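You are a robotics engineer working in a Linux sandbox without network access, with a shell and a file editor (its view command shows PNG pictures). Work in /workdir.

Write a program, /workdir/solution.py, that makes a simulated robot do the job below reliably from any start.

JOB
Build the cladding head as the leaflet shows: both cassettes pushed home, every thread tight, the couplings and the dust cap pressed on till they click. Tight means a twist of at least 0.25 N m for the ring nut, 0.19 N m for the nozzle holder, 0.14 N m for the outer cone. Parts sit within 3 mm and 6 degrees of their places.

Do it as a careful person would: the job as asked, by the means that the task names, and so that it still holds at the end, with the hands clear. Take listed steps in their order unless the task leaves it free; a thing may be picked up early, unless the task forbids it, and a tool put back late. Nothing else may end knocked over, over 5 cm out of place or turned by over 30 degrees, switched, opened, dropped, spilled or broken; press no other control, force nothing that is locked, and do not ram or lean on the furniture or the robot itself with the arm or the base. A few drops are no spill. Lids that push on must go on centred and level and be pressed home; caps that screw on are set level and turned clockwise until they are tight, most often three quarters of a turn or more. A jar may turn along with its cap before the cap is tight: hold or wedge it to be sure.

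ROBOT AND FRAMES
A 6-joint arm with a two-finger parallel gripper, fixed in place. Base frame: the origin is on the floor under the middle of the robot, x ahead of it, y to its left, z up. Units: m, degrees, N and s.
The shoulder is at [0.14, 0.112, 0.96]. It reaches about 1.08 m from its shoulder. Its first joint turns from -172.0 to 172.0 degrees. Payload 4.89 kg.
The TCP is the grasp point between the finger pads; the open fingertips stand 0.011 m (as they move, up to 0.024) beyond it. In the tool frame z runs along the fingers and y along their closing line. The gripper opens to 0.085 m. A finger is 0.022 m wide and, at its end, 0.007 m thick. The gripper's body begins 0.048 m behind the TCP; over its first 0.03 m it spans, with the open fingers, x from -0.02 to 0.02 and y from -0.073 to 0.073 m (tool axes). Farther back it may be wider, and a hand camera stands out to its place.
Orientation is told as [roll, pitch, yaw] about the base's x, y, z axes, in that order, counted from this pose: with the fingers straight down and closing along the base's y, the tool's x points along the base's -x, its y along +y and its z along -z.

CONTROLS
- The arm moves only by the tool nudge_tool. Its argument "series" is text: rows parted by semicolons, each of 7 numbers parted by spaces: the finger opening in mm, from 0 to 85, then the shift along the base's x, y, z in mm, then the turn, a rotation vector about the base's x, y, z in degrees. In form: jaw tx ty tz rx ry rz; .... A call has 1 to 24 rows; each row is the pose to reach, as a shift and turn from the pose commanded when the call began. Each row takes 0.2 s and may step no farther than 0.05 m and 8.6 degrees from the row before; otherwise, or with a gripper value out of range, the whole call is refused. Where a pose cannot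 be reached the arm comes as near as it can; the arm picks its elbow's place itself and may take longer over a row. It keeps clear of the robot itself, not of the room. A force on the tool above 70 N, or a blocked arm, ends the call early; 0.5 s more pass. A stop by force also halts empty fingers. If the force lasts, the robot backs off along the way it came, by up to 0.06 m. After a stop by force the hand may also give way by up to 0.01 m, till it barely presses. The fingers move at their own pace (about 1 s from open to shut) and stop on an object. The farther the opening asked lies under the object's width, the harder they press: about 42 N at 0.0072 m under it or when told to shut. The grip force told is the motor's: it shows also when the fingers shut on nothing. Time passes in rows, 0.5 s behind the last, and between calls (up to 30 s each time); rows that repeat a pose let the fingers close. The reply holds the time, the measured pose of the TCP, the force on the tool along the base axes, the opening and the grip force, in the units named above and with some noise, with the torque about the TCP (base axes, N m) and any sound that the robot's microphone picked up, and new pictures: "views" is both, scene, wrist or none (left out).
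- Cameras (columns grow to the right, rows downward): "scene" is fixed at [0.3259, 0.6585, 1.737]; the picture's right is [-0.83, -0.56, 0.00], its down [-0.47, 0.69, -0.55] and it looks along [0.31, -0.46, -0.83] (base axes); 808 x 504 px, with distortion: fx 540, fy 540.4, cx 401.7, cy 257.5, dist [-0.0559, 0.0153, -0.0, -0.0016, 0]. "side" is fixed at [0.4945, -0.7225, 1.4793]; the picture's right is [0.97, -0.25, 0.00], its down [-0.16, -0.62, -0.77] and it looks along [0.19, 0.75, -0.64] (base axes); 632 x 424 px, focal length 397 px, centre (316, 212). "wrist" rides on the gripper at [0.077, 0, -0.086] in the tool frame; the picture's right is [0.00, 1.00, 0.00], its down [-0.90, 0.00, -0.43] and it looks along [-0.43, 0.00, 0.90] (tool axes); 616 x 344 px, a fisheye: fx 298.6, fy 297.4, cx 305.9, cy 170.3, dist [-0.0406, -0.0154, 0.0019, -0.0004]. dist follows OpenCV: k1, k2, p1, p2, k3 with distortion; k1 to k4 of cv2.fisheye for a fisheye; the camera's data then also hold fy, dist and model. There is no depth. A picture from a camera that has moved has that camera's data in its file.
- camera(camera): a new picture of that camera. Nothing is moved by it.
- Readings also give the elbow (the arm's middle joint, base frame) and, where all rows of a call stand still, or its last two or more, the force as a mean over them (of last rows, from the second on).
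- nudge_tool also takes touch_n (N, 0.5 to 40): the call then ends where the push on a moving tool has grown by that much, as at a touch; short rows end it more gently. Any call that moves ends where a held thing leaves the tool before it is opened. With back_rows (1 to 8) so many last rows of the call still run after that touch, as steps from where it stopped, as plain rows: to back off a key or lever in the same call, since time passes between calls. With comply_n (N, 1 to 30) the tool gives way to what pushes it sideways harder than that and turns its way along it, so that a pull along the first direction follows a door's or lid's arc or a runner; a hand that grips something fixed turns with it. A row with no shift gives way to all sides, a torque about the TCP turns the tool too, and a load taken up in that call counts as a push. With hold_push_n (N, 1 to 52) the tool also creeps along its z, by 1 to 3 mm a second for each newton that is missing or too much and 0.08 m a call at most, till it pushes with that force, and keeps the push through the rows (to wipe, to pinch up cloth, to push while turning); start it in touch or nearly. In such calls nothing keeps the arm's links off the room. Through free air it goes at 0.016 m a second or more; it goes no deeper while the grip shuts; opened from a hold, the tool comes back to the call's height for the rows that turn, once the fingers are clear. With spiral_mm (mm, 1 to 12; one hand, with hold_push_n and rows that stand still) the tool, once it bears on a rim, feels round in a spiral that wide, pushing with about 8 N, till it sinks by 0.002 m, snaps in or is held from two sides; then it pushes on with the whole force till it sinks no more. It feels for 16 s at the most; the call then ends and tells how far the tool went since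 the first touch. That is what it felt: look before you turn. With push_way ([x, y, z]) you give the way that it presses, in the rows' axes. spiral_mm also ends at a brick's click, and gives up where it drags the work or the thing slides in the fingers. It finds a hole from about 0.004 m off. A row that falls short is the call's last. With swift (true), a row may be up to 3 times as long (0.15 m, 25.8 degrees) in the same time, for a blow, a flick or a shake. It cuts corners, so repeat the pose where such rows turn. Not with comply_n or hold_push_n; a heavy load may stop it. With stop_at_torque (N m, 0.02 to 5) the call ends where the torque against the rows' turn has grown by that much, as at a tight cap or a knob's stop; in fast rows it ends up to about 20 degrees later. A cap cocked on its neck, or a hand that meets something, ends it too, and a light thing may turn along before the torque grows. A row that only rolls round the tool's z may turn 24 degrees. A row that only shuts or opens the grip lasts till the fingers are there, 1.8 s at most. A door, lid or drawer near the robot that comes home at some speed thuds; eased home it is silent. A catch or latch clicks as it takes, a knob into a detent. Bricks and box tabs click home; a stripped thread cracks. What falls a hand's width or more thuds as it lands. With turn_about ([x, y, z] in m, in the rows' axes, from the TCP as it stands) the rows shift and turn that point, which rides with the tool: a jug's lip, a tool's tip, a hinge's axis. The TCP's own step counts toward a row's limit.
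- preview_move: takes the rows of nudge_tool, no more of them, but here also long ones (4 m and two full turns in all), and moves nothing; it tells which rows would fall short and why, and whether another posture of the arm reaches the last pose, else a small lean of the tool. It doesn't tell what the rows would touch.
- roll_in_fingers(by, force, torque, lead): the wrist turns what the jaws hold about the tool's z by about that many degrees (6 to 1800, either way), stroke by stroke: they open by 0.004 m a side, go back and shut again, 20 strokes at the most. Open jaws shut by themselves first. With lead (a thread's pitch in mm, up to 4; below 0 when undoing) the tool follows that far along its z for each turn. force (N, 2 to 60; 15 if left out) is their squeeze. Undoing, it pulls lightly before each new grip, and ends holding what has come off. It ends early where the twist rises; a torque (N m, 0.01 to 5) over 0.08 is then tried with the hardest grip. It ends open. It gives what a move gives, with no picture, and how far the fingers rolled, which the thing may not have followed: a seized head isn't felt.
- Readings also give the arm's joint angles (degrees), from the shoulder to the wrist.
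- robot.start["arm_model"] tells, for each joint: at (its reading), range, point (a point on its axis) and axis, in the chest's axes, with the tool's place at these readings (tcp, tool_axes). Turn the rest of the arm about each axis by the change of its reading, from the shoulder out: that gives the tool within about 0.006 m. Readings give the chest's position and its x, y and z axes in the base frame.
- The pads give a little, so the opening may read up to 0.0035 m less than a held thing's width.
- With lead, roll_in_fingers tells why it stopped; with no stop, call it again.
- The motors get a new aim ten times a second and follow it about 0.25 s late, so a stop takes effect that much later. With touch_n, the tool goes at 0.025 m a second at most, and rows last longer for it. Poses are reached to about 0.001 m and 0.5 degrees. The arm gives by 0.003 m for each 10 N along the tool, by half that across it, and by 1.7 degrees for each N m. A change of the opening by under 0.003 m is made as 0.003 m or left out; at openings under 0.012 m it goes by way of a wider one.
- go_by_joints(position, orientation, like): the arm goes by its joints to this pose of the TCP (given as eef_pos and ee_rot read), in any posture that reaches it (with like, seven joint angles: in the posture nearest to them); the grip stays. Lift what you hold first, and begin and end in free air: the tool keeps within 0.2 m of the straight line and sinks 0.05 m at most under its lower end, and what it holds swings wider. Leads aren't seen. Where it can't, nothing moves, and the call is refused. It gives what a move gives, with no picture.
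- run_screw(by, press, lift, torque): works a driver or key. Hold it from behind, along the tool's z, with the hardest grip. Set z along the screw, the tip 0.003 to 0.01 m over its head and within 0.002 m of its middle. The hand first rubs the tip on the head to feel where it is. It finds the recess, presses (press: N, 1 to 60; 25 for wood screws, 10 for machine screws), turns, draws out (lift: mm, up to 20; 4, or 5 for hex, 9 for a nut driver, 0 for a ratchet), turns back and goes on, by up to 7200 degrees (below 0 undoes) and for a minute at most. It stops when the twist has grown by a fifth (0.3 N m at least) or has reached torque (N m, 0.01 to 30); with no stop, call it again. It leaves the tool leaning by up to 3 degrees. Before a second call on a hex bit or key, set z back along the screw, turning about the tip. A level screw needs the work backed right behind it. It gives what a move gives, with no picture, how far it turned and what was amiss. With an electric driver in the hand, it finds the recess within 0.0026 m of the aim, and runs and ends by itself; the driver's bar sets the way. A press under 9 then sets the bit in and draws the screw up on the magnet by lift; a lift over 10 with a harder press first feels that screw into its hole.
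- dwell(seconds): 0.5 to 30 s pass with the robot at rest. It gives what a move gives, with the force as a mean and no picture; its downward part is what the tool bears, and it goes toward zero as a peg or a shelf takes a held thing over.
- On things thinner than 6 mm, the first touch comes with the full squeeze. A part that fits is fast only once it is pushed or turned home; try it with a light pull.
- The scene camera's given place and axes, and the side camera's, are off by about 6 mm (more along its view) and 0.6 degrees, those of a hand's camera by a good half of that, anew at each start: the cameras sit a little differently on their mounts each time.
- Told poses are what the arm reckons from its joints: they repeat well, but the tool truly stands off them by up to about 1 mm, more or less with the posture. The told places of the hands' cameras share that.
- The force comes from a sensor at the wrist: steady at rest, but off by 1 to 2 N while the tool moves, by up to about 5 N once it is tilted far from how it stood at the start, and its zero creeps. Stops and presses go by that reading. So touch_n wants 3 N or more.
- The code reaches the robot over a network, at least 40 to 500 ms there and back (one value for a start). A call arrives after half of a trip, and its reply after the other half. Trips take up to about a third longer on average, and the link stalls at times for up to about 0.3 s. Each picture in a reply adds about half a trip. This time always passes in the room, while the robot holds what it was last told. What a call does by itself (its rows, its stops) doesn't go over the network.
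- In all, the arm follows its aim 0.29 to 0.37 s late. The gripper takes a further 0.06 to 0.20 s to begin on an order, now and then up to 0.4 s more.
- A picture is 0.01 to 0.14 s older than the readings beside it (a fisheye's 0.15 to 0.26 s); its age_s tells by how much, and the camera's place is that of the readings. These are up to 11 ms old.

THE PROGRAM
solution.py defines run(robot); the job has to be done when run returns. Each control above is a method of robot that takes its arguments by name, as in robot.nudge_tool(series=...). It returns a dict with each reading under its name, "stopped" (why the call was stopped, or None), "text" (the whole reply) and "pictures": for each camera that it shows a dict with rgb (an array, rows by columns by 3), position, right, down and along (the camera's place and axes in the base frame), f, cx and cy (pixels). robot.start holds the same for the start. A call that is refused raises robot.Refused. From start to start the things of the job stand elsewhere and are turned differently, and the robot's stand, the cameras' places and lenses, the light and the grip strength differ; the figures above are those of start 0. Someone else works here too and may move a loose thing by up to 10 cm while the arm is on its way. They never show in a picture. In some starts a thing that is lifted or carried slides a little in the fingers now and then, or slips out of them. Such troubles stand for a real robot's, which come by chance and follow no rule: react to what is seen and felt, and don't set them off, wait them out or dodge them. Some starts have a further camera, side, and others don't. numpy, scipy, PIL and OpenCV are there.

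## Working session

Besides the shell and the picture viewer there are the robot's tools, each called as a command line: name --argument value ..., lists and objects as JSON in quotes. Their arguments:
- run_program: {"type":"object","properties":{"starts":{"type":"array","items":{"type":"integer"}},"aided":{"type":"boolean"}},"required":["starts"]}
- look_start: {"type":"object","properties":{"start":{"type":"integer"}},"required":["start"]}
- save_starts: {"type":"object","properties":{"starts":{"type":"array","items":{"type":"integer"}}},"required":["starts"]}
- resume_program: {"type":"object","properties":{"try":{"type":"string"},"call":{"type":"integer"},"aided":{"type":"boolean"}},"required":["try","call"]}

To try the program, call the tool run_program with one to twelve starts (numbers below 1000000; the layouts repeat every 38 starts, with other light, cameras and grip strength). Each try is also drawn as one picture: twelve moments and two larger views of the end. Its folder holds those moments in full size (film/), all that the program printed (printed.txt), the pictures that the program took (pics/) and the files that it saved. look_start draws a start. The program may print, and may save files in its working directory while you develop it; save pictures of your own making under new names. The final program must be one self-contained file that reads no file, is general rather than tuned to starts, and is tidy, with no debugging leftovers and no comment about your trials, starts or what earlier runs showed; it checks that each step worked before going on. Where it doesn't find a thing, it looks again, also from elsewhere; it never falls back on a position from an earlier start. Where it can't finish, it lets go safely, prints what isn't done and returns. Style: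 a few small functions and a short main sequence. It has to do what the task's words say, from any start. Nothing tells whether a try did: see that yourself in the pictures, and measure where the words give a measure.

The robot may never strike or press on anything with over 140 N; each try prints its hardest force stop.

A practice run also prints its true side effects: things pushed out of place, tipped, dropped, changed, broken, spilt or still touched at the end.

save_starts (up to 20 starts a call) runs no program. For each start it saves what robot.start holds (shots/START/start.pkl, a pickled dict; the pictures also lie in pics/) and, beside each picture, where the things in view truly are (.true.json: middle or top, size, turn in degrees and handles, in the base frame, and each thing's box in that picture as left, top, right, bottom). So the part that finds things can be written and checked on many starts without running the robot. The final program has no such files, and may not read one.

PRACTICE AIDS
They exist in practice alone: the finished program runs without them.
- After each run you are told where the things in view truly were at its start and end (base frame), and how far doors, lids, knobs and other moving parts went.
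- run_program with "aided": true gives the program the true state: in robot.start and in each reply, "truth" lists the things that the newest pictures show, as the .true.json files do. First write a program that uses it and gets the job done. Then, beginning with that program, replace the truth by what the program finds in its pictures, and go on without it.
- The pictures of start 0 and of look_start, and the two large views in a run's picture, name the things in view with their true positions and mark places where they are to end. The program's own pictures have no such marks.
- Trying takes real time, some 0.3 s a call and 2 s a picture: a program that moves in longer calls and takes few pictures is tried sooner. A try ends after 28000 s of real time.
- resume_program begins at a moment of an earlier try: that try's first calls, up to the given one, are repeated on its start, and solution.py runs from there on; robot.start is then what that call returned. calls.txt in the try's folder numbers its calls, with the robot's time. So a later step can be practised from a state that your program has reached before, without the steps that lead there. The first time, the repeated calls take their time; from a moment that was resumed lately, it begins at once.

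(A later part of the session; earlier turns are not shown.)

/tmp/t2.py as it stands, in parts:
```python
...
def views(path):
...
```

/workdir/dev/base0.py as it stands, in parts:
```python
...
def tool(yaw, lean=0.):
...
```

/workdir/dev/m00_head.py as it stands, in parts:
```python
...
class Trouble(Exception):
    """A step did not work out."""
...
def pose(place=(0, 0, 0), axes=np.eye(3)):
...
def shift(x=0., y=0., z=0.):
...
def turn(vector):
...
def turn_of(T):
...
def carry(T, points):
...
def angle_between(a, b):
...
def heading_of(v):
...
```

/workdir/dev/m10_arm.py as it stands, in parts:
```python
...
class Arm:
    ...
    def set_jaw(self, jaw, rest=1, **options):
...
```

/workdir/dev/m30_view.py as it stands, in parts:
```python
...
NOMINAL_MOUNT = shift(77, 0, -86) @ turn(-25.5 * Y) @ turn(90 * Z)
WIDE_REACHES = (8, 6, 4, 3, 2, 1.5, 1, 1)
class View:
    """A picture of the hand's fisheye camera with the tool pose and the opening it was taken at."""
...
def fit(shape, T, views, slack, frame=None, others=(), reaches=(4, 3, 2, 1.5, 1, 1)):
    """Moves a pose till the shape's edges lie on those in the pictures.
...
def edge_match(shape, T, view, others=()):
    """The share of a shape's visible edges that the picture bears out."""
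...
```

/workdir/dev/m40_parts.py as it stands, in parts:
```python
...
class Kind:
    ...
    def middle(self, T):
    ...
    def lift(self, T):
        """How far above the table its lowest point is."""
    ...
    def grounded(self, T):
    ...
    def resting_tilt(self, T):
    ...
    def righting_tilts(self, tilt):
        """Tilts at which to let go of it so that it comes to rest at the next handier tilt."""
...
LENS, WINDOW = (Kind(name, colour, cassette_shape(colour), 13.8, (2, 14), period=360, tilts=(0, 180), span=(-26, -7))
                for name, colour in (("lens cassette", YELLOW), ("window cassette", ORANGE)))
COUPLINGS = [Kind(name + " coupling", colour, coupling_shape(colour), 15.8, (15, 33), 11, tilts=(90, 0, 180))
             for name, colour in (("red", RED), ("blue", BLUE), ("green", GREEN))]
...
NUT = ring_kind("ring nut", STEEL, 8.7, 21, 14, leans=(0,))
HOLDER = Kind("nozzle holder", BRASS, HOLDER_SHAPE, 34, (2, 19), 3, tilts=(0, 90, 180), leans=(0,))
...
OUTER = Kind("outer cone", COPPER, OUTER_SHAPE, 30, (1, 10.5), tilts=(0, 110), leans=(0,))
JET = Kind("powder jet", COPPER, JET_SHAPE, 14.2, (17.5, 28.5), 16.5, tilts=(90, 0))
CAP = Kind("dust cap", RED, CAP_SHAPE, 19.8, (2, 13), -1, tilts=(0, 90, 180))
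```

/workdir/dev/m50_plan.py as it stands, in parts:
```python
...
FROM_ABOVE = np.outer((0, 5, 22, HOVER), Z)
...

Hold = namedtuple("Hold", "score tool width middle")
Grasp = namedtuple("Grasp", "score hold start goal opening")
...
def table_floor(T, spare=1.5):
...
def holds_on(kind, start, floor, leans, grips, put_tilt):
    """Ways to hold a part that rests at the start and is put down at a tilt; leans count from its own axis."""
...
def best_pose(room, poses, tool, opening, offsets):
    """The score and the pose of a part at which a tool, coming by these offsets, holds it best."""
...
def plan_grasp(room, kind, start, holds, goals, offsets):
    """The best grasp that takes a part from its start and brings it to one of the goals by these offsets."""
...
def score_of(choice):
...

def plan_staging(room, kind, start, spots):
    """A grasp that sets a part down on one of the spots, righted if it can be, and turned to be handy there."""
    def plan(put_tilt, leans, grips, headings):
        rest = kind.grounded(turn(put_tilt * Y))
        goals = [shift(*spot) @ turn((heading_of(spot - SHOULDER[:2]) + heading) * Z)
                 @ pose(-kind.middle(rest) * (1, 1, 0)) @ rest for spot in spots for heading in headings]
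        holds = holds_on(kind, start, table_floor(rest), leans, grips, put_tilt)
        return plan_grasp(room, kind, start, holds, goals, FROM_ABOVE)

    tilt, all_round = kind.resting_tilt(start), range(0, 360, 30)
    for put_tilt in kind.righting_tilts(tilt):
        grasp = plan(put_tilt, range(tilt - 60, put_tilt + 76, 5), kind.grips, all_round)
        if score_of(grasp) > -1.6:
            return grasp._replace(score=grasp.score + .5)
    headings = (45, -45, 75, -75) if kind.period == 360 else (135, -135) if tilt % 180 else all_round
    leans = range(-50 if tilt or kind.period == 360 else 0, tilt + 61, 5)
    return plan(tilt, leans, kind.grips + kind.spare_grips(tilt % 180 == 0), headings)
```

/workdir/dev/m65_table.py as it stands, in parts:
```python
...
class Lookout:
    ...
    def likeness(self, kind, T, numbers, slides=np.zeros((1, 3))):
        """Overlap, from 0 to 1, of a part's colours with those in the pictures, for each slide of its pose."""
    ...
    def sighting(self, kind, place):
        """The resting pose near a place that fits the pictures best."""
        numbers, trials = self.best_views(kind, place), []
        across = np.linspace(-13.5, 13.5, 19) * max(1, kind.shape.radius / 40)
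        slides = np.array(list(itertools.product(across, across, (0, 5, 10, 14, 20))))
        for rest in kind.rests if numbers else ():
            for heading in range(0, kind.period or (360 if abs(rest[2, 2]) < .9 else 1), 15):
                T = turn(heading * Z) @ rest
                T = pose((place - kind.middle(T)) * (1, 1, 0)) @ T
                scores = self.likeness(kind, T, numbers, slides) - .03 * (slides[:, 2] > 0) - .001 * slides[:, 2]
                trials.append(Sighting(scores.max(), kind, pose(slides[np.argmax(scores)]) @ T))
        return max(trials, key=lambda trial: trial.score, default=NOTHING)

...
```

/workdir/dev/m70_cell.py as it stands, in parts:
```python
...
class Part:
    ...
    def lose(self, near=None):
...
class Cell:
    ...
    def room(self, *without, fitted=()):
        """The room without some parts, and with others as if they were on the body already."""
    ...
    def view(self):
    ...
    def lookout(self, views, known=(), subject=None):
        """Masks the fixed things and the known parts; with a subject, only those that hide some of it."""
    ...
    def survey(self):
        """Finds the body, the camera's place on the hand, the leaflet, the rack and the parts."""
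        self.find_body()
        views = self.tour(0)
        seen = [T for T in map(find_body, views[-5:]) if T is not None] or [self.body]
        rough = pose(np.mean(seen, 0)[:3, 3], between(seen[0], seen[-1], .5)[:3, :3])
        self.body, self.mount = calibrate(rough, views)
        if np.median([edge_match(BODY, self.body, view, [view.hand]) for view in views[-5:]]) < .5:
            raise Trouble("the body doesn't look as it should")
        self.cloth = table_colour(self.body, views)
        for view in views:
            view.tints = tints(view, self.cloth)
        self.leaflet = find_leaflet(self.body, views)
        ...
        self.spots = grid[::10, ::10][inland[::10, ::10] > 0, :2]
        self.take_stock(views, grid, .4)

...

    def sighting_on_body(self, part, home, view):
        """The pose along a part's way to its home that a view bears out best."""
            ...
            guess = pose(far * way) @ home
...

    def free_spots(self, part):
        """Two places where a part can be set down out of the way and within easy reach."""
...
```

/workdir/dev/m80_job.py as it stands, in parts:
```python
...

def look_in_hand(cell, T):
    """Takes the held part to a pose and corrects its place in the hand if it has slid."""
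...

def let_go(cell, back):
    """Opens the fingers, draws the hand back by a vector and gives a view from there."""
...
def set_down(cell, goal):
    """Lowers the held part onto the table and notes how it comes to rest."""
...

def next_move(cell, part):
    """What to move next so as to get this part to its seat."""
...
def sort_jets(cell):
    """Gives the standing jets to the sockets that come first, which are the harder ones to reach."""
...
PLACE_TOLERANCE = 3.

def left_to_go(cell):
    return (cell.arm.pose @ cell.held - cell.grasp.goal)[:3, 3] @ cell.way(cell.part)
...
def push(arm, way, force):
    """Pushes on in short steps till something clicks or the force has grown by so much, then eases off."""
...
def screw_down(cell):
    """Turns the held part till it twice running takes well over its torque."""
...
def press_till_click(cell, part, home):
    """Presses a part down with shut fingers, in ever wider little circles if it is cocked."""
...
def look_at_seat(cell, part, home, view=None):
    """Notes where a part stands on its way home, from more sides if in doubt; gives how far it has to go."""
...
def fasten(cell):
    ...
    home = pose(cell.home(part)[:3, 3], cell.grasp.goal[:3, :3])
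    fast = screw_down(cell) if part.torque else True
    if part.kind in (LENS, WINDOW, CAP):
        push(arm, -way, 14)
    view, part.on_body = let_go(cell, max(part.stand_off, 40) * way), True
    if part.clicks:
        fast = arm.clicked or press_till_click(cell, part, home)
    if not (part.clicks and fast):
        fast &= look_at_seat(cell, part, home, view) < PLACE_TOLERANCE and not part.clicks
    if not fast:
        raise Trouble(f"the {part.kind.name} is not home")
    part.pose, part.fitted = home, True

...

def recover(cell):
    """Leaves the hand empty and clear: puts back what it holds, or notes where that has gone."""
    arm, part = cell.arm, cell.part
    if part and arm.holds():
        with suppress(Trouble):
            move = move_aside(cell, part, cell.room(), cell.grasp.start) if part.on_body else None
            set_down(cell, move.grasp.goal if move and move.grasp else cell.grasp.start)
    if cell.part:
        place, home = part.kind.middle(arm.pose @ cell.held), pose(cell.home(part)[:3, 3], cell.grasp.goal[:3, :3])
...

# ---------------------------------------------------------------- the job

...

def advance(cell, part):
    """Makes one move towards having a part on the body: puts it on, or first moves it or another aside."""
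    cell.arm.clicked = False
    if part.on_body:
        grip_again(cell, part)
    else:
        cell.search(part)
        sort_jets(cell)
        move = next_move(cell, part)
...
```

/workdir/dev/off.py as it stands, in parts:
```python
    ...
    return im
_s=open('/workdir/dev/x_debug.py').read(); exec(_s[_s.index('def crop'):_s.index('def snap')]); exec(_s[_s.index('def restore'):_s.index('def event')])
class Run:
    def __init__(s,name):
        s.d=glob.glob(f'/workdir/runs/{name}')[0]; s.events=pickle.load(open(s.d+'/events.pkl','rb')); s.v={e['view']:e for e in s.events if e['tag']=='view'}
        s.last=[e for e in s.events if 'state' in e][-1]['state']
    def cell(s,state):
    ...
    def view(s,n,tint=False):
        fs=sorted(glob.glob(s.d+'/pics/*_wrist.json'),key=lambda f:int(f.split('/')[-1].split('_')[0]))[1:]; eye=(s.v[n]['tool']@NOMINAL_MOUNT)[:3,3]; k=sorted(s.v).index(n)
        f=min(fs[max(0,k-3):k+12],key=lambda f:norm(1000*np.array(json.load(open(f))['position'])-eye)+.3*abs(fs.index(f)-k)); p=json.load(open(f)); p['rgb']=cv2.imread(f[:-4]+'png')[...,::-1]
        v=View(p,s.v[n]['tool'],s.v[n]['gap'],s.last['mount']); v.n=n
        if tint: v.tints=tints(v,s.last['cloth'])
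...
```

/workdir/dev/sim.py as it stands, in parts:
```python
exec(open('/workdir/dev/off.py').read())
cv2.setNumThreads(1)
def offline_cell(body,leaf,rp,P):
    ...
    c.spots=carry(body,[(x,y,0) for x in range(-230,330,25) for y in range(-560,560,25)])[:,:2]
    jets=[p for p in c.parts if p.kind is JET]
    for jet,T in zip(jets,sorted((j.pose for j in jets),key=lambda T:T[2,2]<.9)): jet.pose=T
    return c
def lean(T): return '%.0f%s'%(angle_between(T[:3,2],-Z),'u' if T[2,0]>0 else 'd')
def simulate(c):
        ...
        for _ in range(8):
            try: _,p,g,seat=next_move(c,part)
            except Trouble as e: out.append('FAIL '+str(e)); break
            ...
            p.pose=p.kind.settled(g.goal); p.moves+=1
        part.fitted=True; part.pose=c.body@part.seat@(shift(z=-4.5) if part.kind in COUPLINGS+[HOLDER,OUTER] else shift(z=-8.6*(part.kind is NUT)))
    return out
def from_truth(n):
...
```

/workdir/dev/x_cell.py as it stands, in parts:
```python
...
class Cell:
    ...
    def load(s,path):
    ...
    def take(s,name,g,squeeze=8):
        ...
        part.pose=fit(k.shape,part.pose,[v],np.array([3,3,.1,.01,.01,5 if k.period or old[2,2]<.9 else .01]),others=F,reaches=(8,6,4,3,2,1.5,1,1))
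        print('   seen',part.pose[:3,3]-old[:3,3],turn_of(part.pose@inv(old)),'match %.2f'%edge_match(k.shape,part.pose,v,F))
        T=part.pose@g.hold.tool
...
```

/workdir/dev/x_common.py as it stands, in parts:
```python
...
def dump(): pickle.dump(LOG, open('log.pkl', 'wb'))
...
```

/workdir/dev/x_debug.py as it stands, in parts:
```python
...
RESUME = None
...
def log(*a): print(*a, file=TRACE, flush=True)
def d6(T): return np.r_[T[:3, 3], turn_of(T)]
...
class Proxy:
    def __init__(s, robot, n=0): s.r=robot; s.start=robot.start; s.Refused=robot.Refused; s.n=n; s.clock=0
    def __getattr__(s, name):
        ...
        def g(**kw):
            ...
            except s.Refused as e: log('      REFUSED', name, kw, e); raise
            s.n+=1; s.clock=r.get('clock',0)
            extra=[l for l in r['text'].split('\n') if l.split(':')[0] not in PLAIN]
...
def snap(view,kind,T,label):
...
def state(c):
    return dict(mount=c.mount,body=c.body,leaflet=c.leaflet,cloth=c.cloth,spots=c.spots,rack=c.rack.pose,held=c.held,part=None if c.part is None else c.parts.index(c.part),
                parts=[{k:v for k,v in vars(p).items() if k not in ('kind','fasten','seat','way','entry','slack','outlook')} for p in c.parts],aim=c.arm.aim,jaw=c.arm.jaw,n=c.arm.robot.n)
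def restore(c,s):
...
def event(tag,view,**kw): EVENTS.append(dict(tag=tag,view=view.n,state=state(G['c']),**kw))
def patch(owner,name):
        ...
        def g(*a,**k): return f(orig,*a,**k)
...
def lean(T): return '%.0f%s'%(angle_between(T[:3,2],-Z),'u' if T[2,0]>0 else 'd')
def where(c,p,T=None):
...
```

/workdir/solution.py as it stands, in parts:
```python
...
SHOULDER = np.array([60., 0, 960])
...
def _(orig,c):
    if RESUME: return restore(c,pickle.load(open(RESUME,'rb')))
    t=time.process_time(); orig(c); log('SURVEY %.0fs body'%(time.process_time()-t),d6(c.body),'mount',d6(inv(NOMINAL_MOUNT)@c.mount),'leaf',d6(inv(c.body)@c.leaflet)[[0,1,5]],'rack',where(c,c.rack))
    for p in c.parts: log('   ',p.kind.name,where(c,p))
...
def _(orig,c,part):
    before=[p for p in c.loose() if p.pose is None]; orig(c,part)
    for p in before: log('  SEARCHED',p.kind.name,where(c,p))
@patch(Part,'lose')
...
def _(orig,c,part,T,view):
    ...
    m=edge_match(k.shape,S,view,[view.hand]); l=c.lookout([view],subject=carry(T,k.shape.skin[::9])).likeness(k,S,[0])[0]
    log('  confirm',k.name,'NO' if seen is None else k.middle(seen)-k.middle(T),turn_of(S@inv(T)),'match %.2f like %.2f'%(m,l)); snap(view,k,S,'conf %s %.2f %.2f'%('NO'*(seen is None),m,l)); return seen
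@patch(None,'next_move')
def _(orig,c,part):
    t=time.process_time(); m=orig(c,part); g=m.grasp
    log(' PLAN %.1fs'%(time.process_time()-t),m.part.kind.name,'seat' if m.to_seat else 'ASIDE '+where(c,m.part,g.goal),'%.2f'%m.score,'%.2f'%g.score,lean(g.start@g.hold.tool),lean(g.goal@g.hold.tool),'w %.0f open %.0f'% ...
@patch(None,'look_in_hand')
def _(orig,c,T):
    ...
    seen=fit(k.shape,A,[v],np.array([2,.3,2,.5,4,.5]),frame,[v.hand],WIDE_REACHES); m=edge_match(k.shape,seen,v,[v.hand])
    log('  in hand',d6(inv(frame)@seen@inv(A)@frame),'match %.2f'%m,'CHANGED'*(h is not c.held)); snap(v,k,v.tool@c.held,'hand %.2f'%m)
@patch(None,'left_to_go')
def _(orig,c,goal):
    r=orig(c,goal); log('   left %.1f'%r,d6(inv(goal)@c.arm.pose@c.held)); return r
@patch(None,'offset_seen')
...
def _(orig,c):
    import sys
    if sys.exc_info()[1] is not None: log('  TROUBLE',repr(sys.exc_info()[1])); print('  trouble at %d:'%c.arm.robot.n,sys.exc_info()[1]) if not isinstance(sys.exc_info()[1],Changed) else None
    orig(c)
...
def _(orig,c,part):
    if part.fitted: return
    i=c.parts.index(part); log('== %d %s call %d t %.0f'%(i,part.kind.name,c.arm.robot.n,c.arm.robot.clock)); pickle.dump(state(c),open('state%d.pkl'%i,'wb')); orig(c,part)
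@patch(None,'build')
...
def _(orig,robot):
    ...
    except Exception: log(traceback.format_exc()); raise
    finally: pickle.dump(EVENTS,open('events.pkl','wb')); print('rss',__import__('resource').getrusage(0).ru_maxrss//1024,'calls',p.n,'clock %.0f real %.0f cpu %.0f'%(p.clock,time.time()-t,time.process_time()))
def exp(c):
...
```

```bash
cd /workdir; cat > dev/x_patches.py <<'EOF'
@patch(Cell,'view')
def _(orig,c):
    v=orig(c); v.n=c.arm.robot.n; EVENTS.append(dict(tag='view',view=v.n,tool=v.tool,gap=c.arm.gap,pic=c.arm.robot.pics)); return v
@patch(Cell,'survey')
def _(orig,c):
    if RESUME: return restore(c,pickle.load(open(RESUME,'rb')))
    t=time.process_time(); orig(c); log('SURVEY %.0fs body'%(time.process_time()-t),d6(c.body),'mount',d6(inv(NOMINAL_MOUNT)@c.mount),'leaf',d6(inv(c.body)@c.leaflet)[[0,1,5]],'rack',where(c,c.rack))
    for p in c.parts: log('   ',p.kind.name,where(c,p))
@patch(Cell,'take_stock')
def _(orig,c,views,grid,least):
    before=[p.pose for p in c.parts]; r=c.rack.pose; EVENTS.append(dict(tag='stock',view=views[-1].n,views=[v.n for v in views],state=state(c),grid=grid[[0,-1]][:,[0,-1]],shape=grid.shape,least=least)); orig(c,views,grid,least)
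    if r is None: return
    log('  STOCK of %d views'%len(views),'rack',where(c,c.rack))
    for p,T in zip(c.parts,before):
        if T is not p.pose or T is None:
            log('  SEARCHED',p.kind.name,where(c,p))
            if p.pose is not None: snap(min(views,key=lambda v:norm(v.eye-p.kind.middle(p.pose))),p.kind,p.pose,'found')
@patch(Part,'lose')
def _(orig,p,*a): log('  LOST',p.kind.name,traceback.extract_stack()[-3].name); orig(p,*a)
@patch(Cell,'confirm')
def _(orig,c,part,T,view):
    seen=orig(c,part,T,view); k=part.kind; S=T if seen is None else seen; event('confirm',view,part=c.parts.index(part),T=T,seen=seen)
    m=edge_match(k.shape,S,view,[view.hand]); l=c.lookout([view],subject=carry(T,k.shape.skin[::9])).likeness(k,S,[0])[0]
    log('  confirm',k.name,'NO' if seen is None else k.middle(seen)-k.middle(T),turn_of(S@inv(T)),'match %.2f like %.2f'%(m,l)); snap(view,k,S,'conf %s %.2f %.2f'%('NO'*(seen is None),m,l)); return seen
@patch(None,'next_move')
def _(orig,c,part):
    t=time.process_time(); EVENTS.append(dict(tag='plan',view=c.arm.robot.n,state=state(c),part=c.parts.index(part))); m=orig(c,part); g=m.grasp
    log(' PLAN %.1fs'%(time.process_time()-t),m.part.kind.name,'seat' if m.to_seat else 'ASIDE '+where(c,m.part,g.goal),'%.2f'%m.score,'%.2f'%g.score,lean(g.start@g.hold.tool),lean(g.goal@g.hold.tool),'w %.0f open %.0f'%(g.hold.width,g.opening),'from',where(c,m.part)); return m
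@patch(None,'look_in_hand')
def _(orig,c,T):
    h=c.held; orig(c,T); v=c.view(); k=c.part.kind; event('hand',v,before=h,middle=c.grasp.hold.middle); A=v.tool@h; frame=v.tool@pose(carry(h,c.grasp.hold.middle))
    seen=fit(k.shape,A,[v],np.array([2,.3,2,.5,3,.5]),frame,[v.hand],WIDE_REACHES); m=edge_match(k.shape,seen,v,[v.hand])
    log('  in hand',d6(inv(frame)@seen@inv(A)@frame),'match %.2f'%m,'' if np.allclose(h,c.held,atol=1e-3) else 'CHANGED %s'%d6(inv(frame)@v.tool@c.held@inv(A)@frame)); snap(v,k,v.tool@c.held,'hand %.2f'%m)
@patch(None,'left_to_go')
def _(orig,c):
    r=orig(c)
    if G.get('left')!=r: log('   left %.1f'%r,d6(inv(c.grasp.goal)@c.arm.pose@c.held))
    G['left']=r; return r
@patch(Cell,'sighting_on_body')
def _(orig,c,part,home,view):
    r=orig(c,part,home,view); event('seated',view,part=c.parts.index(part),home=home); S=home if r.pose is None else r.pose; off=(S-home)[:3,3]@c.way(part)
    log('  seated',part.kind.name,'%.2f'%off,'score %.2f'%r.score); snap(view,part.kind,S,'seat %.1f s%.2f'%(off,r.score)); return r
@patch(None,'advance')
def _(orig,c,part):
    try: orig(c,part)
    except Trouble as e:
        log('  TROUBLE',repr(e))
        if not isinstance(e,Changed): print('  trouble at %d:'%c.arm.robot.n,e)
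        raise
@patch(None,'install')
def _(orig,c,part):
    if part.fitted: return
    i=c.parts.index(part); log('== %d %s call %d t %.0f'%(i,part.kind.name,c.arm.robot.n,c.arm.robot.clock)); pickle.dump(state(c),open('state%d.pkl'%i,'wb')); orig(c,part)
@patch(None,'build')
def _(orig,c): G['c']=c; orig(c)
@patch(None,'run')
def _(orig,robot):
    t=time.time(); p=Proxy(robot)
    try: orig(p)
    except Exception: log(traceback.format_exc()); raise
    finally: pickle.dump(EVENTS,open('events.pkl','wb')); print('calls',p.n,'clock %.0f real %.0f cpu %.0f'%(p.clock,time.time()-t,time.process_time()))
EOF
python3 - <<'EOF'
import re
s=open('/workdir/dev/x_debug.py').read()
s=s.replace("s.n=n; s.clock=0","s.n=n; s.clock=0; s.pics=0")
s=s.replace("s.n+=1; s.clock=r.get('clock',0)","s.n+=1; s.clock=r.get('clock',0); s.pics+=bool(r.get('pictures'))")
s=s.replace("('kind','fasten','seat','way','entry','slack','outlook')","('kind','seat','way','entry','slack','outlook','depth','torque','clicks','stand_off')")
open('/workdir/dev/x_debug.py','w').write(s)
EOF
ls runs/018_start4/ runs/018_start4/pics | head -40; ls runs/018_start4/pics/*.png | wc -l; python3 - <<'EOF'
import pickle
E=pickle.load(open('/workdir/runs/018_start4/events.pkl','rb'))
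print(len({e['view'] for e in E if e['tag']=='view'}))
EOF
grep -c . runs/018_start4/trace.txt; sed -n '/== 0/,/== 3/p' runs/018_start4/trace.txt | cut -c1-220
```

```text
runs/018_start4/:
calls.txt
events.pkl
film
film.png
pics
printed.txt
snaps
solution.py
state0.pkl
state1.pkl
state10.pkl
state11.pkl
state12.pkl
state13.pkl
state14.pkl
state15.pkl
state16.pkl
state17.pkl
state18.pkl
state2.pkl
state3.pkl
state4.pkl
state5.pkl
state6.pkl
state7.pkl
state8.pkl
state9.pkl
trace.txt

runs/018_start4/pics:
000_scene.json
000_scene.png
000_side.json
000_side.png
000_wrist.json
000_wrist.png
001_wrist.json
001_wrist.png
002_wrist.json
89
84
573
== 0 lens cassette call 14 t 47
 PLAN 4.8s lens cassette ASIDE (610 -285 747.5 t0 h48) -0.23 0.27 20d 20d w 40 open 54 from (672 306 747.5 t0 h-111)
       [15] nudge  p [668.  296.2 817. ] gap 54.5/54.0 g 0 F [ 1.2 -0.1  0.8] 
  confirm lens cassette [-0.12 -0.46 -0.  ] [-0.    0.   -0.27] match 0.77 like 0.68
       [16] nudge  p [668.4 295.5 787.1] gap 54.5/54.0 g 0 F [ 0.7 -0.1  0.7] 
       [17] nudge touch_n=6 p [667.6 295.8 766.8] gap 54.5/54.0 g 0 F [0.8 0.  0.7] 
       [18] nudge  p [667.7 295.9 767. ] gap 40.0/32.0 g 38 F [0.8 0.1 0.7] 
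       [19] nudge  p [667.6 295.9 774.8] gap 40.0/32.0 g 38 F [ 0.6 -0.3 -1.2] 
       [20] nudge  p [668.4 296.  817.3] gap 40.0/32.0 g 38 F [ 1.1  0.  -1.2] 
       [21] nudge  p [ 676.1 -144.5  919.4] gap 40.0/32.0 g 37 F [ 0.3  0.3 -0.8] 
       [22] nudge  p [ 617.1 -276.8  816.9] gap 40.0/32.0 g 38 F [-0.1 -0.6 -1. ] 
  in hand [-0.26  0.31  0.19  0.1  -0.27  0.2 ] match 0.75 
       [23] nudge  p [ 616.  -277.5  774.9] gap 40.0/32.0 g 38 F [ 0.2 -0.3 -0.2] 
      ![24] nudge touch_n=3.5 p [ 616.7 -276.8  767.3] gap 40.0/32.0 g 38 F [-0.2  0.1  1. ] stopped in row 6: touch
       [25] nudge  p [ 616.7 -276.8  767.3] gap 47.2/47.0 g 0 F [0.  0.1 0.6] 
       [26] nudge  p [ 616.9 -277.   817. ] gap 47.2/47.0 g 0 F [-0.1 -0.2 -0.6] 
  confirm lens cassette [ 0.13 -0.22  0.  ] [ 0.   -0.   -0.21] match 0.80 like 0.73
 PLAN 0.2s lens cassette seat 0.77 0.77 10d 10d w 14 open 28 from (610 -284 747.5 t0 h47)
       [27] nudge  p [ 586.9 -308.5  866.7] gap 28.0/27.8 g 0 F [0.7 0.2 0.4] 
       [28] nudge  p [ 584.2 -311.6  817.6] gap 28.0/27.8 g 0 F [0.7 0.4 0.1] 
  confirm lens cassette [-0.76  0.1   0.  ] [ 0.   -0.   -0.02] match 0.81 like 0.64
       [29] nudge  p [ 583.5 -312.7  787.6] gap 28.0/27.8 g 0 F [0.5 0.5 0.4] 
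       [30] nudge touch_n=6 p [ 583.8 -312.8  767.3] gap 28.0/27.8 g 0 F [0.4 0.2 0.5] 
       [31] nudge  p [ 583.8 -312.8  767.4] gap 14.0/5.80 g 27 F [0.4 0.1 0.6] 
       [32] nudge  p [ 582.9 -312.1  776.4] gap 14.0/5.80 g 27 F [ 0.5  0.3 -1.2] 
       [33] nudge  p [ 582.7 -311.9  817.8] gap 14.0/5.80 g 27 F [ 0.3  0.2 -1.4] 
       [34] nudge  p [637.5 300.9 786.8] gap 14.0/5.80 g 27 F [ 0.3  0.2 -0.7] 
  in hand [ 0.39  0.14 -0.76  0.02  0.54  0.01] match 0.82 
       [35] nudge  p [649.6 300.6 785.1] gap 14.0/5.80 g 27 F [-0.1  0.2 -1.5] 
   left 64.4 [-64.38   0.15  -0.84  -0.09   0.1    0.17]
      ![36] nudge touch_n=4 p [713.7 300.3 785.3] gap 14.0/5.80 g 27 F [-1.   0.  -1.2] stopped in row 17: touch
   left 0.3 [-0.28 -0.25 -0.64 -0.09  0.1   0.07]
   left 0.3 [-0.28 -0.25 -0.64 -0.09  0.1   0.07]
       [37] nudge  p [713.8 300.4 785.3] gap 14.0/5.80 g 26 F [-4.7 -0.9  0.2] 
       [38] nudge  p [713.8 300.4 785.3] gap 14.0/5.80 g 27 F [-7.5  0.1  0.7] 
       [39] nudge  p [713.9 300.4 785.3] gap 14.0/5.80 g 27 F [-14.2  -0.2   1.6] 
       [40] nudge  p [714.  300.4 785.3] gap 14.0/5.80 g 27 F [-18.   -1.3   2.6] 
       [41] nudge  p [713.7 300.4 785.2] gap 14.0/5.80 g 27 F [-0.8  0.2 -0.9] 
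       [42] nudge  p [713.7 300.4 785.2] gap 21.1/20.8 g 0 F [ 0.1  0.1 -0.3] 
       [43] nudge  p [637.9 299.9 785.6] gap 21.1/20.8 g 0 F [ 0.3  0.4 -0.1] 
  seated lens cassette 1.61 match 0.74
== 1 window cassette call 43 t 138
 PLAN 0.2s window cassette seat 0.87 0.87 5d 5d w 14 open 28 from (876 119 747.5 t0 h86)
       [44] nudge  p [873.2  82.9 816.7] gap 28.4/27.8 g 0 F [0.3 0.5 0.2] 
  confirm window cassette [-0.24 -0.27  0.  ] [ 0.   -0.   -0.07] match 0.83 like 0.73
       [45] nudge  p [873.8  82.7 786.9] gap 28.4/27.8 g 0 F [0.9 0.3 0.3] 
       [46] nudge touch_n=6 p [873.8  82.7 767.8] gap 28.4/27.8 g 0 F [0.2 0.4 0.3] 
       [47] nudge  p [873.8  82.7 768. ] gap 14.0/5.80 g 25 F [0.2 0.3 0.7] 
       [48] nudge  p [873.3  82.5 774.6] gap 14.0/5.80 g 26 F [-0.1  0.4 -1.7] 
       [49] nudge  p [873.1  82.2 816.6] gap 14.0/5.80 g 26 F [ 0.3  0.7 -1.7] 
       [50] nudge  p [639.8 300.4 810. ] gap 14.0/5.80 g 25 F [ 0.2  0.5 -0.9] 
       [51] nudge  p [639.9 300.3 810.2] gap 14.0/5.80 g 25 F [ 0.2  0.4 -1.1] 
  in hand [ 0.46 -0.03 -1.02 -0.01  0.6  -0.07] match 0.59 
       [52] nudge  p [652.  300.  810.2] gap 14.0/5.80 g 26 F [ 0.   0.4 -1.2] 
   left 64.1 [-64.1   -0.51  -0.34  -0.29   0.1    0.17]
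      ![53] nudge touch_n=4 p [659.6 300.  809.8] gap 14.0/5.80 g 25 F [ 0.1  0.5 -1.2] stopped in row 4: touch
   left 56.5 [-56.5   -0.52  -0.74  -0.29   0.1    0.17]
      ![54] nudge hold_push_n=9 spiral_mm=3.5 p [716.8 301.  810.6] gap 14.0/5.80 g 26 F [-6.2 -8.5 -4. ] the tool went since the first touch: [0.001, 0.0009, 0.0006]
   left 0.4 [-0.4   0.22 -0.7  -0.29  2.3  -0.42]
       [55] nudge  p [716.9 301.  810.6] gap 14.0/5.80 g 26 F [-10.1  -9.4  -3.2] 
       [56] nudge  p [716.9 301.  810.6] gap 14.0/5.80 g 26 F [-16.7 -10.   -2.1] 
       [57] nudge  p [717.5 301.1 810.5] gap 14.0/5.80 g 27 F [-27.3 -12.4   3.2] 
       [58] nudge  p [717.9 301.1 810.6] gap 14.0/5.80 g 25 F [-6.2 -8.1 -3.7] 
       [59] nudge  p [717.9 301.  810.3] gap 21.1/20.8 g 0 F [ 0.5  0.4 -0.5] 
       [60] nudge  p [644.2 304.5 813.6] gap 21.1/20.8 g 0 F [0.8 0.5 0.3] 
  seated window cassette 1.57 match 0.43
== 2 red coupling call 60 t 193
 PLAN 0.1s red coupling seat -0.12 -0.12 40d 50u w 16 open 30 from (822 117 747.9 t90 h79)
       [61] nudge  p [824.2 132.1 817.1] gap 30.4/29.8 g 0 F [-1.  -0.5  0.3] 
       [62] nudge  p [824.3 132.2 817.4] gap 30.4/29.8 g 0 F [-1.2 -0.4  0. ] 
  confirm red coupling [ 1.02 -0.48  0.  ] [ 0.   -0.    3.23] match 0.83 like 0.62
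       [63] nudge  p [824.6 131.9 787.5] gap 30.4/29.8 g 0 F [-1.1 -0.4  0.5] 
       [64] nudge touch_n=6 p [824.4 131.3 766.5] gap 30.4/29.8 g 0 F [-0.9 -0.5  0.3] 
       [65] nudge  p [824.4 131.3 766.6] gap 16.0/7.80 g 39 F [-1.2 -0.4  0.4] 
       [66] nudge  p [824.6 131.3 775.6] gap 16.0/7.80 g 39 F [-1.   0.  -0.6] 
       [67] nudge  p [824.4 131.6 817.9] gap 16.0/7.80 g 39 F [-1.1 -0.1 -0.4] 
       [68] nudge  p [809.1 316.1 990.8] gap 16.0/7.80 g 39 F [-1.  -0.4  0.2] 
       [69] nudge  p [789.8 381.2 858.5] gap 16.0/7.80 g 39 F [-1.3 -0.5  0.6] 
  in hand [-0.48  0.03 -0.03 -0.01  2.   -0.01] match 0.51 
       [70] nudge  p [789.3 380.2 845.8] gap 16.0/7.80 g 39 F [-1.8  0.   0.2] 
   left 13.9 [ 0.32 -0.35 13.9   0.07  0.11  0.  ]
      ![71] nudge touch_n=4 p [789.2 380.6 838.8] gap 16.0/7.80 g 39 F [-1.  -0.2  0.5] stopped in row 4: touch
   left 6.9 [-0.16 -0.31  6.87  0.07  0.21  0.1 ]
      ![72] nudge hold_push_n=9 spiral_mm=3.5 p [789.5 382.  831. ] gap 16.0/7.80 g 39 F [-1.  -0.3  1.7] the tool went since the first touch: [-0.0002, 0.001, -0.0056] | stopped in row 4: it sank and bears again, or is 
   left -0.3 [-0.2   0.21 -0.26  0.   -1.79 -0.17]
       [73] nudge  p [789.3 381.8 831.2] gap 22.4/22.8 g 0 F [-1.4 -0.3  0.7] 
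       [74] nudge  p [789.3 382.1 867.8] gap 22.4/22.8 g 0 F [-1.  -0.9  0.1] 
  seated red coupling -2.30 match 0.65
       [75] nudge  p [794.4 362.5 886.7] gap 0.0/0.00 g 31 F [0.  0.4 0.3] 
       [76] nudge  p [794.3 362.4 869.4] gap 0.0/0.00 g 31 F [-0.2  0.5  0.4] 
      ![77] nudge touch_n=4 p [794.4 362.5 861.6] gap 0.0/0.00 g 29 F [-0.3  1.   1. ] stopped in row 7: touch
       [78] nudge  p [794.5 362.5 861.5] gap 0.0/0.00 g 29 F [-0.9  0.9  4.5] 
       [79] nudge  p [794.6 362.6 861.5] gap 0.0/0.00 g 29 F [-1.   0.8  6.2] 
       [80] nudge  p [794.8 362.8 861.5] gap 0.0/0.00 g 29 F [-1.2  1.2  8.2] 
       [81] nudge  p [795.  363.2 861.3] gap 0.0/0.00 g 29 F [-1.1  1.5 11.5] 
       [82] nudge  p [795.  362.8 860.9] gap 0.0/0.00 g 30 F [-1.2  1.3 13.1] 
       [83] nudge  p [795.1 363.4 860.4] gap 0.0/0.00 g 29 F [-0.5  1.  14.8] 
       [84] nudge  p [795.3 363.2 860.1] gap 0.0/0.00 g 29 F [-1.   1.1 16.6] 
      ![85] nudge  p [795.2 362.5 856.3] gap 0.0/0.00 g 29 F [-1.6 -0.4 13.7] heard: snap
       [86] nudge  p [794.2 362.7 856.4] gap 0.0/0.00 g 31 F [ 0.4 -0.3  1.4] 
       [87] nudge  p [794.5 363.2 896.2] gap 0.0/0.00 g 31 F [-0.2  0.2  0. ] 
== 3 blue coupling call 87 t 250
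```

```bash
cd /workdir; python3 - <<'EOF'
def sub(f,a,b):
    s=open(f).read(); assert s.count(a)==1,(f,a,s.count(a)); open(f,'w').write(s.replace(a,b))
f='dev/m80_job.py'
sub(f,'''    fast = screw_down(cell) if part.torque else True
    if part.kind in (LENS, WINDOW, CAP):
        push(arm, -way, 14)
    view, part.on_body = let_go(cell, max(part.stand_off, 40) * way), True
    if part.clicks:
        fast = arm.clicked or press_till_click(cell, part, home)
    if not (part.clicks and fast):
        fast &= look_at_seat(cell, part, home, view) < PLACE_TOLERANCE and not part.clicks
    if not fast:
        raise Trouble(f"the {part.kind.name} is not home")
''','''    loose = part.torque and not screw_down(cell)
    if part.kind in (LENS, WINDOW, CAP):
        push(arm, -way, 14)
    view, part.on_body = let_go(cell, max(part.stand_off, 40) * way), True
    if part.clicks:
        if not (arm.clicked or press_till_click(cell, part, home)):
            look_at_seat(cell, part, home)
            raise Trouble(f"the {part.kind.name} did not click")
    elif look_at_seat(cell, part, home, view) > PLACE_TOLERANCE or loose:
        raise Trouble(f"the {part.kind.name} is not home")
''')
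s=open(f).read()
a=s.index('def recover(cell):'); b=s.index('# ---------------------------------------------------------------- the job')
s=s[:a]+'''def put_back(cell):
    """Sets the held part down where it was taken, or at a free spot if it was taken from the body."""
    part, goal = cell.part, cell.grasp.start
    if part.on_body:
        goals = [T for tilt in part.kind.tilts for T in places_to_rest(part.kind, tilt, cell.free_spots(part))]
        _, goal = best_pose(cell.room(), goals, inv(cell.held), cell.grasp.hold.width + 7, FROM_ABOVE)
    if goal is None:
        raise Trouble(f"no place to set the {part.kind.name} down")
    set_down(cell, goal)


def recover(cell):
    """Leaves the hand empty: puts back what it holds, or notes where that has gone."""
    arm, part = cell.arm, cell.part
    if part and arm.holds():
        put_back(cell)
    elif part:
        place, home = part.kind.middle(arm.pose @ cell.held), pose(cell.home(part)[:3, 3], cell.grasp.goal[:3, :3])
        cell.part = None
        part.lose(place)
        arm.set_jaw(cell.grasp.hold.width + 7)
        if norm(np.cross(place - part.kind.middle(home), cell.way(part))) < 15:
            look_at_seat(cell, part, home)


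'''+s[b:]
open(f,'w').write(s)
sub(f,'''        try:
            advance(cell, part)
        except Trouble as trouble:
            failures += not isinstance(trouble, Changed)
            if failures > 7:
                raise
            recover(cell)
''','''        try:
            recover(cell)
            advance(cell, part)
        except Trouble as trouble:
            failures += not isinstance(trouble, Changed)
            if failures > 7:
                raise
''')
f='dev/m50_plan.py'
sub(f,'''def plan_staging(room, kind, start, spots):
    """A grasp that sets a part down on one of the spots, righted if it can be, and turned to be handy there."""
    def plan(put_tilt, leans, grips, headings):
        rest = kind.grounded(turn(put_tilt * Y))
        goals = [shift(*spot) @ turn((heading_of(spot - SHOULDER[:2]) + heading) * Z)
                 @ pose(-kind.middle(rest) * (1, 1, 0)) @ rest for spot in spots for heading in headings]
        holds = holds_on(kind, start, table_floor(rest), leans, grips, put_tilt)
        return plan_grasp(room, kind, start, holds, goals, FROM_ABOVE)

    tilt, all_round = kind.resting_tilt(start), range(0, 360, 30)
    for put_tilt in kind.righting_tilts(tilt):
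        grasp = plan(put_tilt, range(tilt - 60, put_tilt + 76, 5), kind.grips, all_round)
        if score_of(grasp) > -1.6:
            return grasp._replace(score=grasp.score + .5)
    headings = (45, -45, 75, -75) if kind.period == 360 else (135, -135) if tilt % 180 else all_round
''','''def places_to_rest(kind, tilt, spots, headings=ALL_ROUND):
    """Poses of a part that touches the table at one of the spots; headings count from the arm's."""
    rest = kind.grounded(turn(tilt * Y))
    rest = pose(-kind.middle(rest) * (1, 1, 0)) @ rest
    return [shift(*spot) @ turn((heading_of(spot - SHOULDER[:2]) + heading) * Z) @ rest
            for spot in spots for heading in headings]


def plan_staging(room, kind, start, spots):
    """A grasp that sets a part down on one of the spots, righted if it can be, and turned to be handy there."""
    def plan(put_tilt, leans, grips, headings):
        goals = places_to_rest(kind, put_tilt, spots, headings)
        holds = holds_on(kind, start, table_floor(goals[0]), leans, grips, put_tilt)
        return plan_grasp(room, kind, start, holds, goals, FROM_ABOVE)

    tilt = kind.resting_tilt(start)
    for put_tilt in kind.righting_tilts(tilt):
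        grasp = plan(put_tilt, range(tilt - 60, put_tilt + 76, 5), kind.grips, ALL_ROUND)
        if score_of(grasp) > -1.6:
            return grasp._replace(score=grasp.score + .5)
    headings = (45, -45, 75, -75) if kind.period == 360 else (135, -135) if tilt % 180 else ALL_ROUND
''')
sub(f,'''Hold = namedtuple''','''ALL_ROUND = range(0, 360, 30)
Hold = namedtuple''')
f='dev/m65_table.py'
sub(f,'''                scores = self.likeness(kind, T, numbers, slides) - .03 * (slides[:, 2] > 0) - .001 * slides[:, 2]
''','''                odd = .03 * (slides[:, 2] > 0) + .001 * slides[:, 2] + .04 * (rest[2, 2] < -.9)
                scores = self.likeness(kind, T, numbers, slides) - odd
''')
f='dev/off.py'
s=open(f).read()
a=s.index("        fs=sorted(glob.glob(s.d+'/pics"); b=s.index("        v=View(p,s.v[n]")
s=s[:a]+'''        f=s.d+'/pics/%03d_wrist.json'%s.v[n]['pic']; p=json.load(open(f)); p['rgb']=cv2.imread(f[:-4]+'png')[...,::-1]
        assert norm(1000*np.array(p['position'])-(s.v[n]['tool']@NOMINAL_MOUNT)[:3,3])<12
'''+s[b:]
open(f,'w').write(s)
f='dev/sim.py'
s=open(f).read()
s=s.replace('''    jets=[p for p in c.parts if p.kind is JET]
    for jet,T in zip(jets,sorted((j.pose for j in jets),key=lambda T:T[2,2]<.9)): jet.pose=T
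''','')
s=s.replace("            try: _,p,g,seat=next_move(c,part)","            sort_jets(c)\n            try: _,p,g,seat=next_move(c,part)")
s=s.replace("part.fitted=True; part.pose=c.body@part.seat@(shift(z=-4.5) if part.kind in COUPLINGS+[HOLDER,OUTER] else shift(z=-8.6*(part.kind is NUT)))","part.fitted=part.on_body=True; part.pose=c.home(part)")
open(f,'w').write(s)
EOF
cd dev; export OMP_NUM_THREADS=1; (python3 sim.py $(seq 0 2 37) > /tmp/simA.txt 2>&1 &) ; timeout 570 python3 sim.py $(seq 1 2 37) > /tmp/simB.txt 2>&1; sort -n /tmp/simA.txt /tmp/simB.txt
```

```text
0 14s STAGE lens 1.1 0u/0u | STAGE blue 0.6 0d/0d | STAGE nut 1.2 0d/0d
1 8s STAGE outer 1.0 0u/0d | STAGE outer -0.7 50d/60u
2 13s STAGE jet 1.2 0d/0d | STAGE jet 1.2 0d/0d | FAIL no way to get hold of the inner cone
3 7s STAGE jet 1.2 0d/0d
4 11s STAGE lens 0.3 20d/20d | coolin -0.6 35u/35u | STAGE outer -0.8 50d/60u
5 8s STAGE coolin 1.2 0d/0d
6 20s STAGE lens 0.2 20d/20d | STAGE red -1.8 20d/20d | STAGE outer -0.7 50d/60u
7 8s STAGE nozzle 1.2 5u/5u
8 7s 
9 8s STAGE blue 1.2 10d/10d | STAGE green 0.7 10u/10u
10 9s STAGE window 0.7 0d/0d | STAGE nut 1.1 10u/10u
11 8s STAGE lens 0.3 20d/20d | STAGE red 0.6 10d/10d
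12 8s lens -0.8 25d/25d
13 8s STAGE lens 0.8 0u/0u | red -1.0 20u/70d | STAGE blue 0.5 0d/0d
14 7s STAGE blue 1.1 0u/0d | insula -0.8 40u/40u | STAGE outer -0.6 50d/60u
15 9s STAGE inner -0.1 35d/59u | STAGE outer -0.8 50d/60u
16 10s STAGE coolin 0.3 10u/10u
17 7s STAGE window 0.7 0d/0d | red -1.2 35u/55d | STAGE green 0.1 30d/30d
18 7s STAGE blue 1.2 0u/0u | FAIL no way to get hold of the jet carrier
19 7s STAGE lens 0.8 0u/0u | STAGE green 0.3 0d/0d
20 8s STAGE lens -0.1 30d/30d | STAGE window 0.7 0u/0u | STAGE nut 0.9 25u/25u
21 7s STAGE nut 1.2 0d/0d | STAGE blue 0.6 0u/0u
22 7s blue -0.7 25u/65d | STAGE nut 0.7 25u/25u | STAGE outer -0.8 50d/60u
23 16s lens -0.9 5d/5d | STAGE red 1.1 0u/0d | STAGE coolin 1.1 10d/10d | STAGE outer -0.8 50d/60u
24 13s STAGE lens 1.1 0u/0u | STAGE coolin 1.2 0d/0d
25 7s STAGE red 1.2 0u/0u | STAGE green 0.6 0u/0u
26 9s STAGE lens 1.0 0u/0u | STAGE nozzle 1.2 0d/0d | STAGE green 1.1 0d/0d
27 10s STAGE red 1.2 0u/0u
28 9s STAGE lens 0.7 5d/5d | STAGE red 1.1 0d/0d | STAGE inner 0.8 1d/1d | STAGE inner -0.1 45d/49u
29 12s STAGE jet 1.2 0d/0d | blue -0.8 20u/70d | STAGE green 0.7 5u/5u | STAGE nut -0.6 30u/30u
30 7s STAGE coolin 1.2 0u/0u | STAGE blue -0.3 25d/25d | STAGE green 0.4 15u/15u | STAGE outer 0.4 45d/53u | jet -0.6 20d/56u
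31 9s STAGE coolin 1.2 0d/0d | STAGE green 0.8 30u/30u
33 9s green -0.7 20u/70d
35 7s STAGE window 1.1 0u/0u
37 9s STAGE red 1.0 10d/10d | STAGE blue 1.1 0d/0d | gas -1.7 50d/50d | jet -0.8 5d/10u
```

```bash
cd /workdir/dev; export OMP_NUM_THREADS=1; sleep 20; tail -3 /tmp/simA.txt; cat > /tmp/t1.py <<'EOF'
exec(open('/workdir/dev/sim.py').read().split("if __name__")[0])
for n in (2,18):
    c=offline_cell(*from_truth(n)); print(n,d6(c.body))
    for p in c.parts: print('  ',p.kind.name,carry(inv(c.body),p.kind.middle(p.pose)),p.kind.middle(p.pose),'%.0f'%angle_between(p.pose[:3,2],Z),'%.1f'%p.kind.lift(p.pose), '%.0f'%heading_of(p.pose[:3,0]))
EOF
python3 /tmp/t1.py
```

```text
28 9s STAGE lens 0.7 5d/5d | STAGE red 1.1 0d/0d | STAGE inner 0.8 1d/1d | STAGE inner -0.1 45d/49u
30 7s STAGE coolin 1.2 0u/0u | STAGE blue -0.3 25d/25d | STAGE green 0.4 15u/15u | STAGE outer 0.4 45d/53u | jet -0.6 20d/56u
32 32s STAGE jet 1.2 0d/0d | STAGE red 1.1 0d/0d | STAGE blue 1.1 5d/5d | FAIL no way to get hold of the gas diffuser
2 [ 660.05 -296.57  740.      0.      0.    -45.  ]
   lens cassette [124.01 112.09   7.5 ] [ 827.  -305.   747.5] 0 0.0 -117
   window cassette [-116.41 -180.65    7.5 ] [ 450.  -342.   747.5] 0 0.0 10
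   red coupling [-190.65 -404.8     7.92] [ 239.   -448.    747.92] 90 0.0 150
   blue coupling [ 198.96 -372.98    7.92] [ 537.   -701.    747.92] 90 0.0 -146
   green coupling [  74.51 -159.44    7.92] [ 600.   -462.    747.92] 90 0.0 -142
   insulator ring [-204.09  -43.47    5.  ] [ 485. -183.  745.] 0 0.0 -132
   cooling jacket [-142.57  122.7    11.  ] [ 646. -109.  751.] 0 0.0 -37
   spacer ring [-87.42 392.81   5.  ] [876.  43. 745.] 0 0.0 -67
   jet carrier [105.62 288.87  14.92] [ 939.   -167.    754.92] 0 0.0 149
   gas diffuser [121.18 -66.1    5.  ] [ 699. -429.  745.] 0 0.0 -63
   ring nut [-51.35 245.03   7.  ] [797. -87. 747.] 0 0.0 -61
   nozzle holder [-200. -200.   14.] [ 377.21 -296.57  754.  ] 0 0.0 -45
   inner cone [  26.43 -234.39   18.25] [ 513.   -481.    758.25] 0 0.0 167
   outer cone [-200.   300.    18.4] [730.76  56.98 758.4 ] 0 0.0 -45
   powder jet [-100.14   30.78   23.75] [ 611.   -204.    763.75] 0 0.0 -178
   powder jet [ 124.72 -138.93   23.75] [ 650.   -483.    763.75] 0 0.0 60
   powder jet [ 117.64 -482.58   23.75] [ 402.   -721.    763.75] 0 0.0 123
   powder jet [ 189.77 -324.19   23.75] [ 565.   -660.    763.75] 0 0.0 -18
   dust cap [-220.   50.    7.] [ 539.84 -105.66  747.  ] 0 0.0 -45
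18 [775. 300. 740.   0.   0.   0.]
   lens cassette [-128.   103.     7.5] [647.  403.  747.5] 0 0.0 48
   window cassette [113.  -22.    7.5] [888.  278.  747.5] 0 0.0 96
   red coupling [ -94.   -321.      7.92] [681.   -21.   747.92] 90 0.0 137
   blue coupling [-121.     -3.      7.92] [654.   297.   747.92] 90 0.0 154
   green coupling [-141.   -183.      7.92] [634.   117.   747.92] 90 0.0 136
   insulator ring [-192.  349.    5.] [583. 649. 745.] 0 0.0 18
   cooling jacket [ 69. 149.  11.] [844. 449. 751.] 0 0.0 164
   spacer ring [-45. 204.   5.] [730. 504. 745.] 0 0.0 -61
   jet carrier [124.   362.    14.92] [899.   662.   754.92] 0 0.0 -34
   gas diffuser [ 34. 231.   5.] [809. 531. 745.] 0 0.0 39
   ring nut [ -4. 133.   7.] [771. 433. 747.] 0 0.0 171
   nozzle holder [-200. -200.   14.] [575. 100. 754.] 0 0.0 0
   inner cone [ -72.   -386.     18.25] [703.   -86.   758.25] 0 0.0 12
   outer cone [-200.   300.    18.4] [575.  600.  758.4] 0 0.0 0
   powder jet [  95.   -411.     23.75] [ 870.   -111.    763.75] 0 0.0 -80
   powder jet [-127.   -355.     23.75] [648.   -55.   763.75] 0 0.0 3
   powder jet [ 170.   -335.     23.75] [945.   -35.   763.75] 0 0.0 -128
   powder jet [ 126.   -479.     23.75] [ 901.   -179.    763.75] 0 0.0 -66
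   dust cap [-220.   50.    7.] [555. 350. 747.] 0 0.0 0
```

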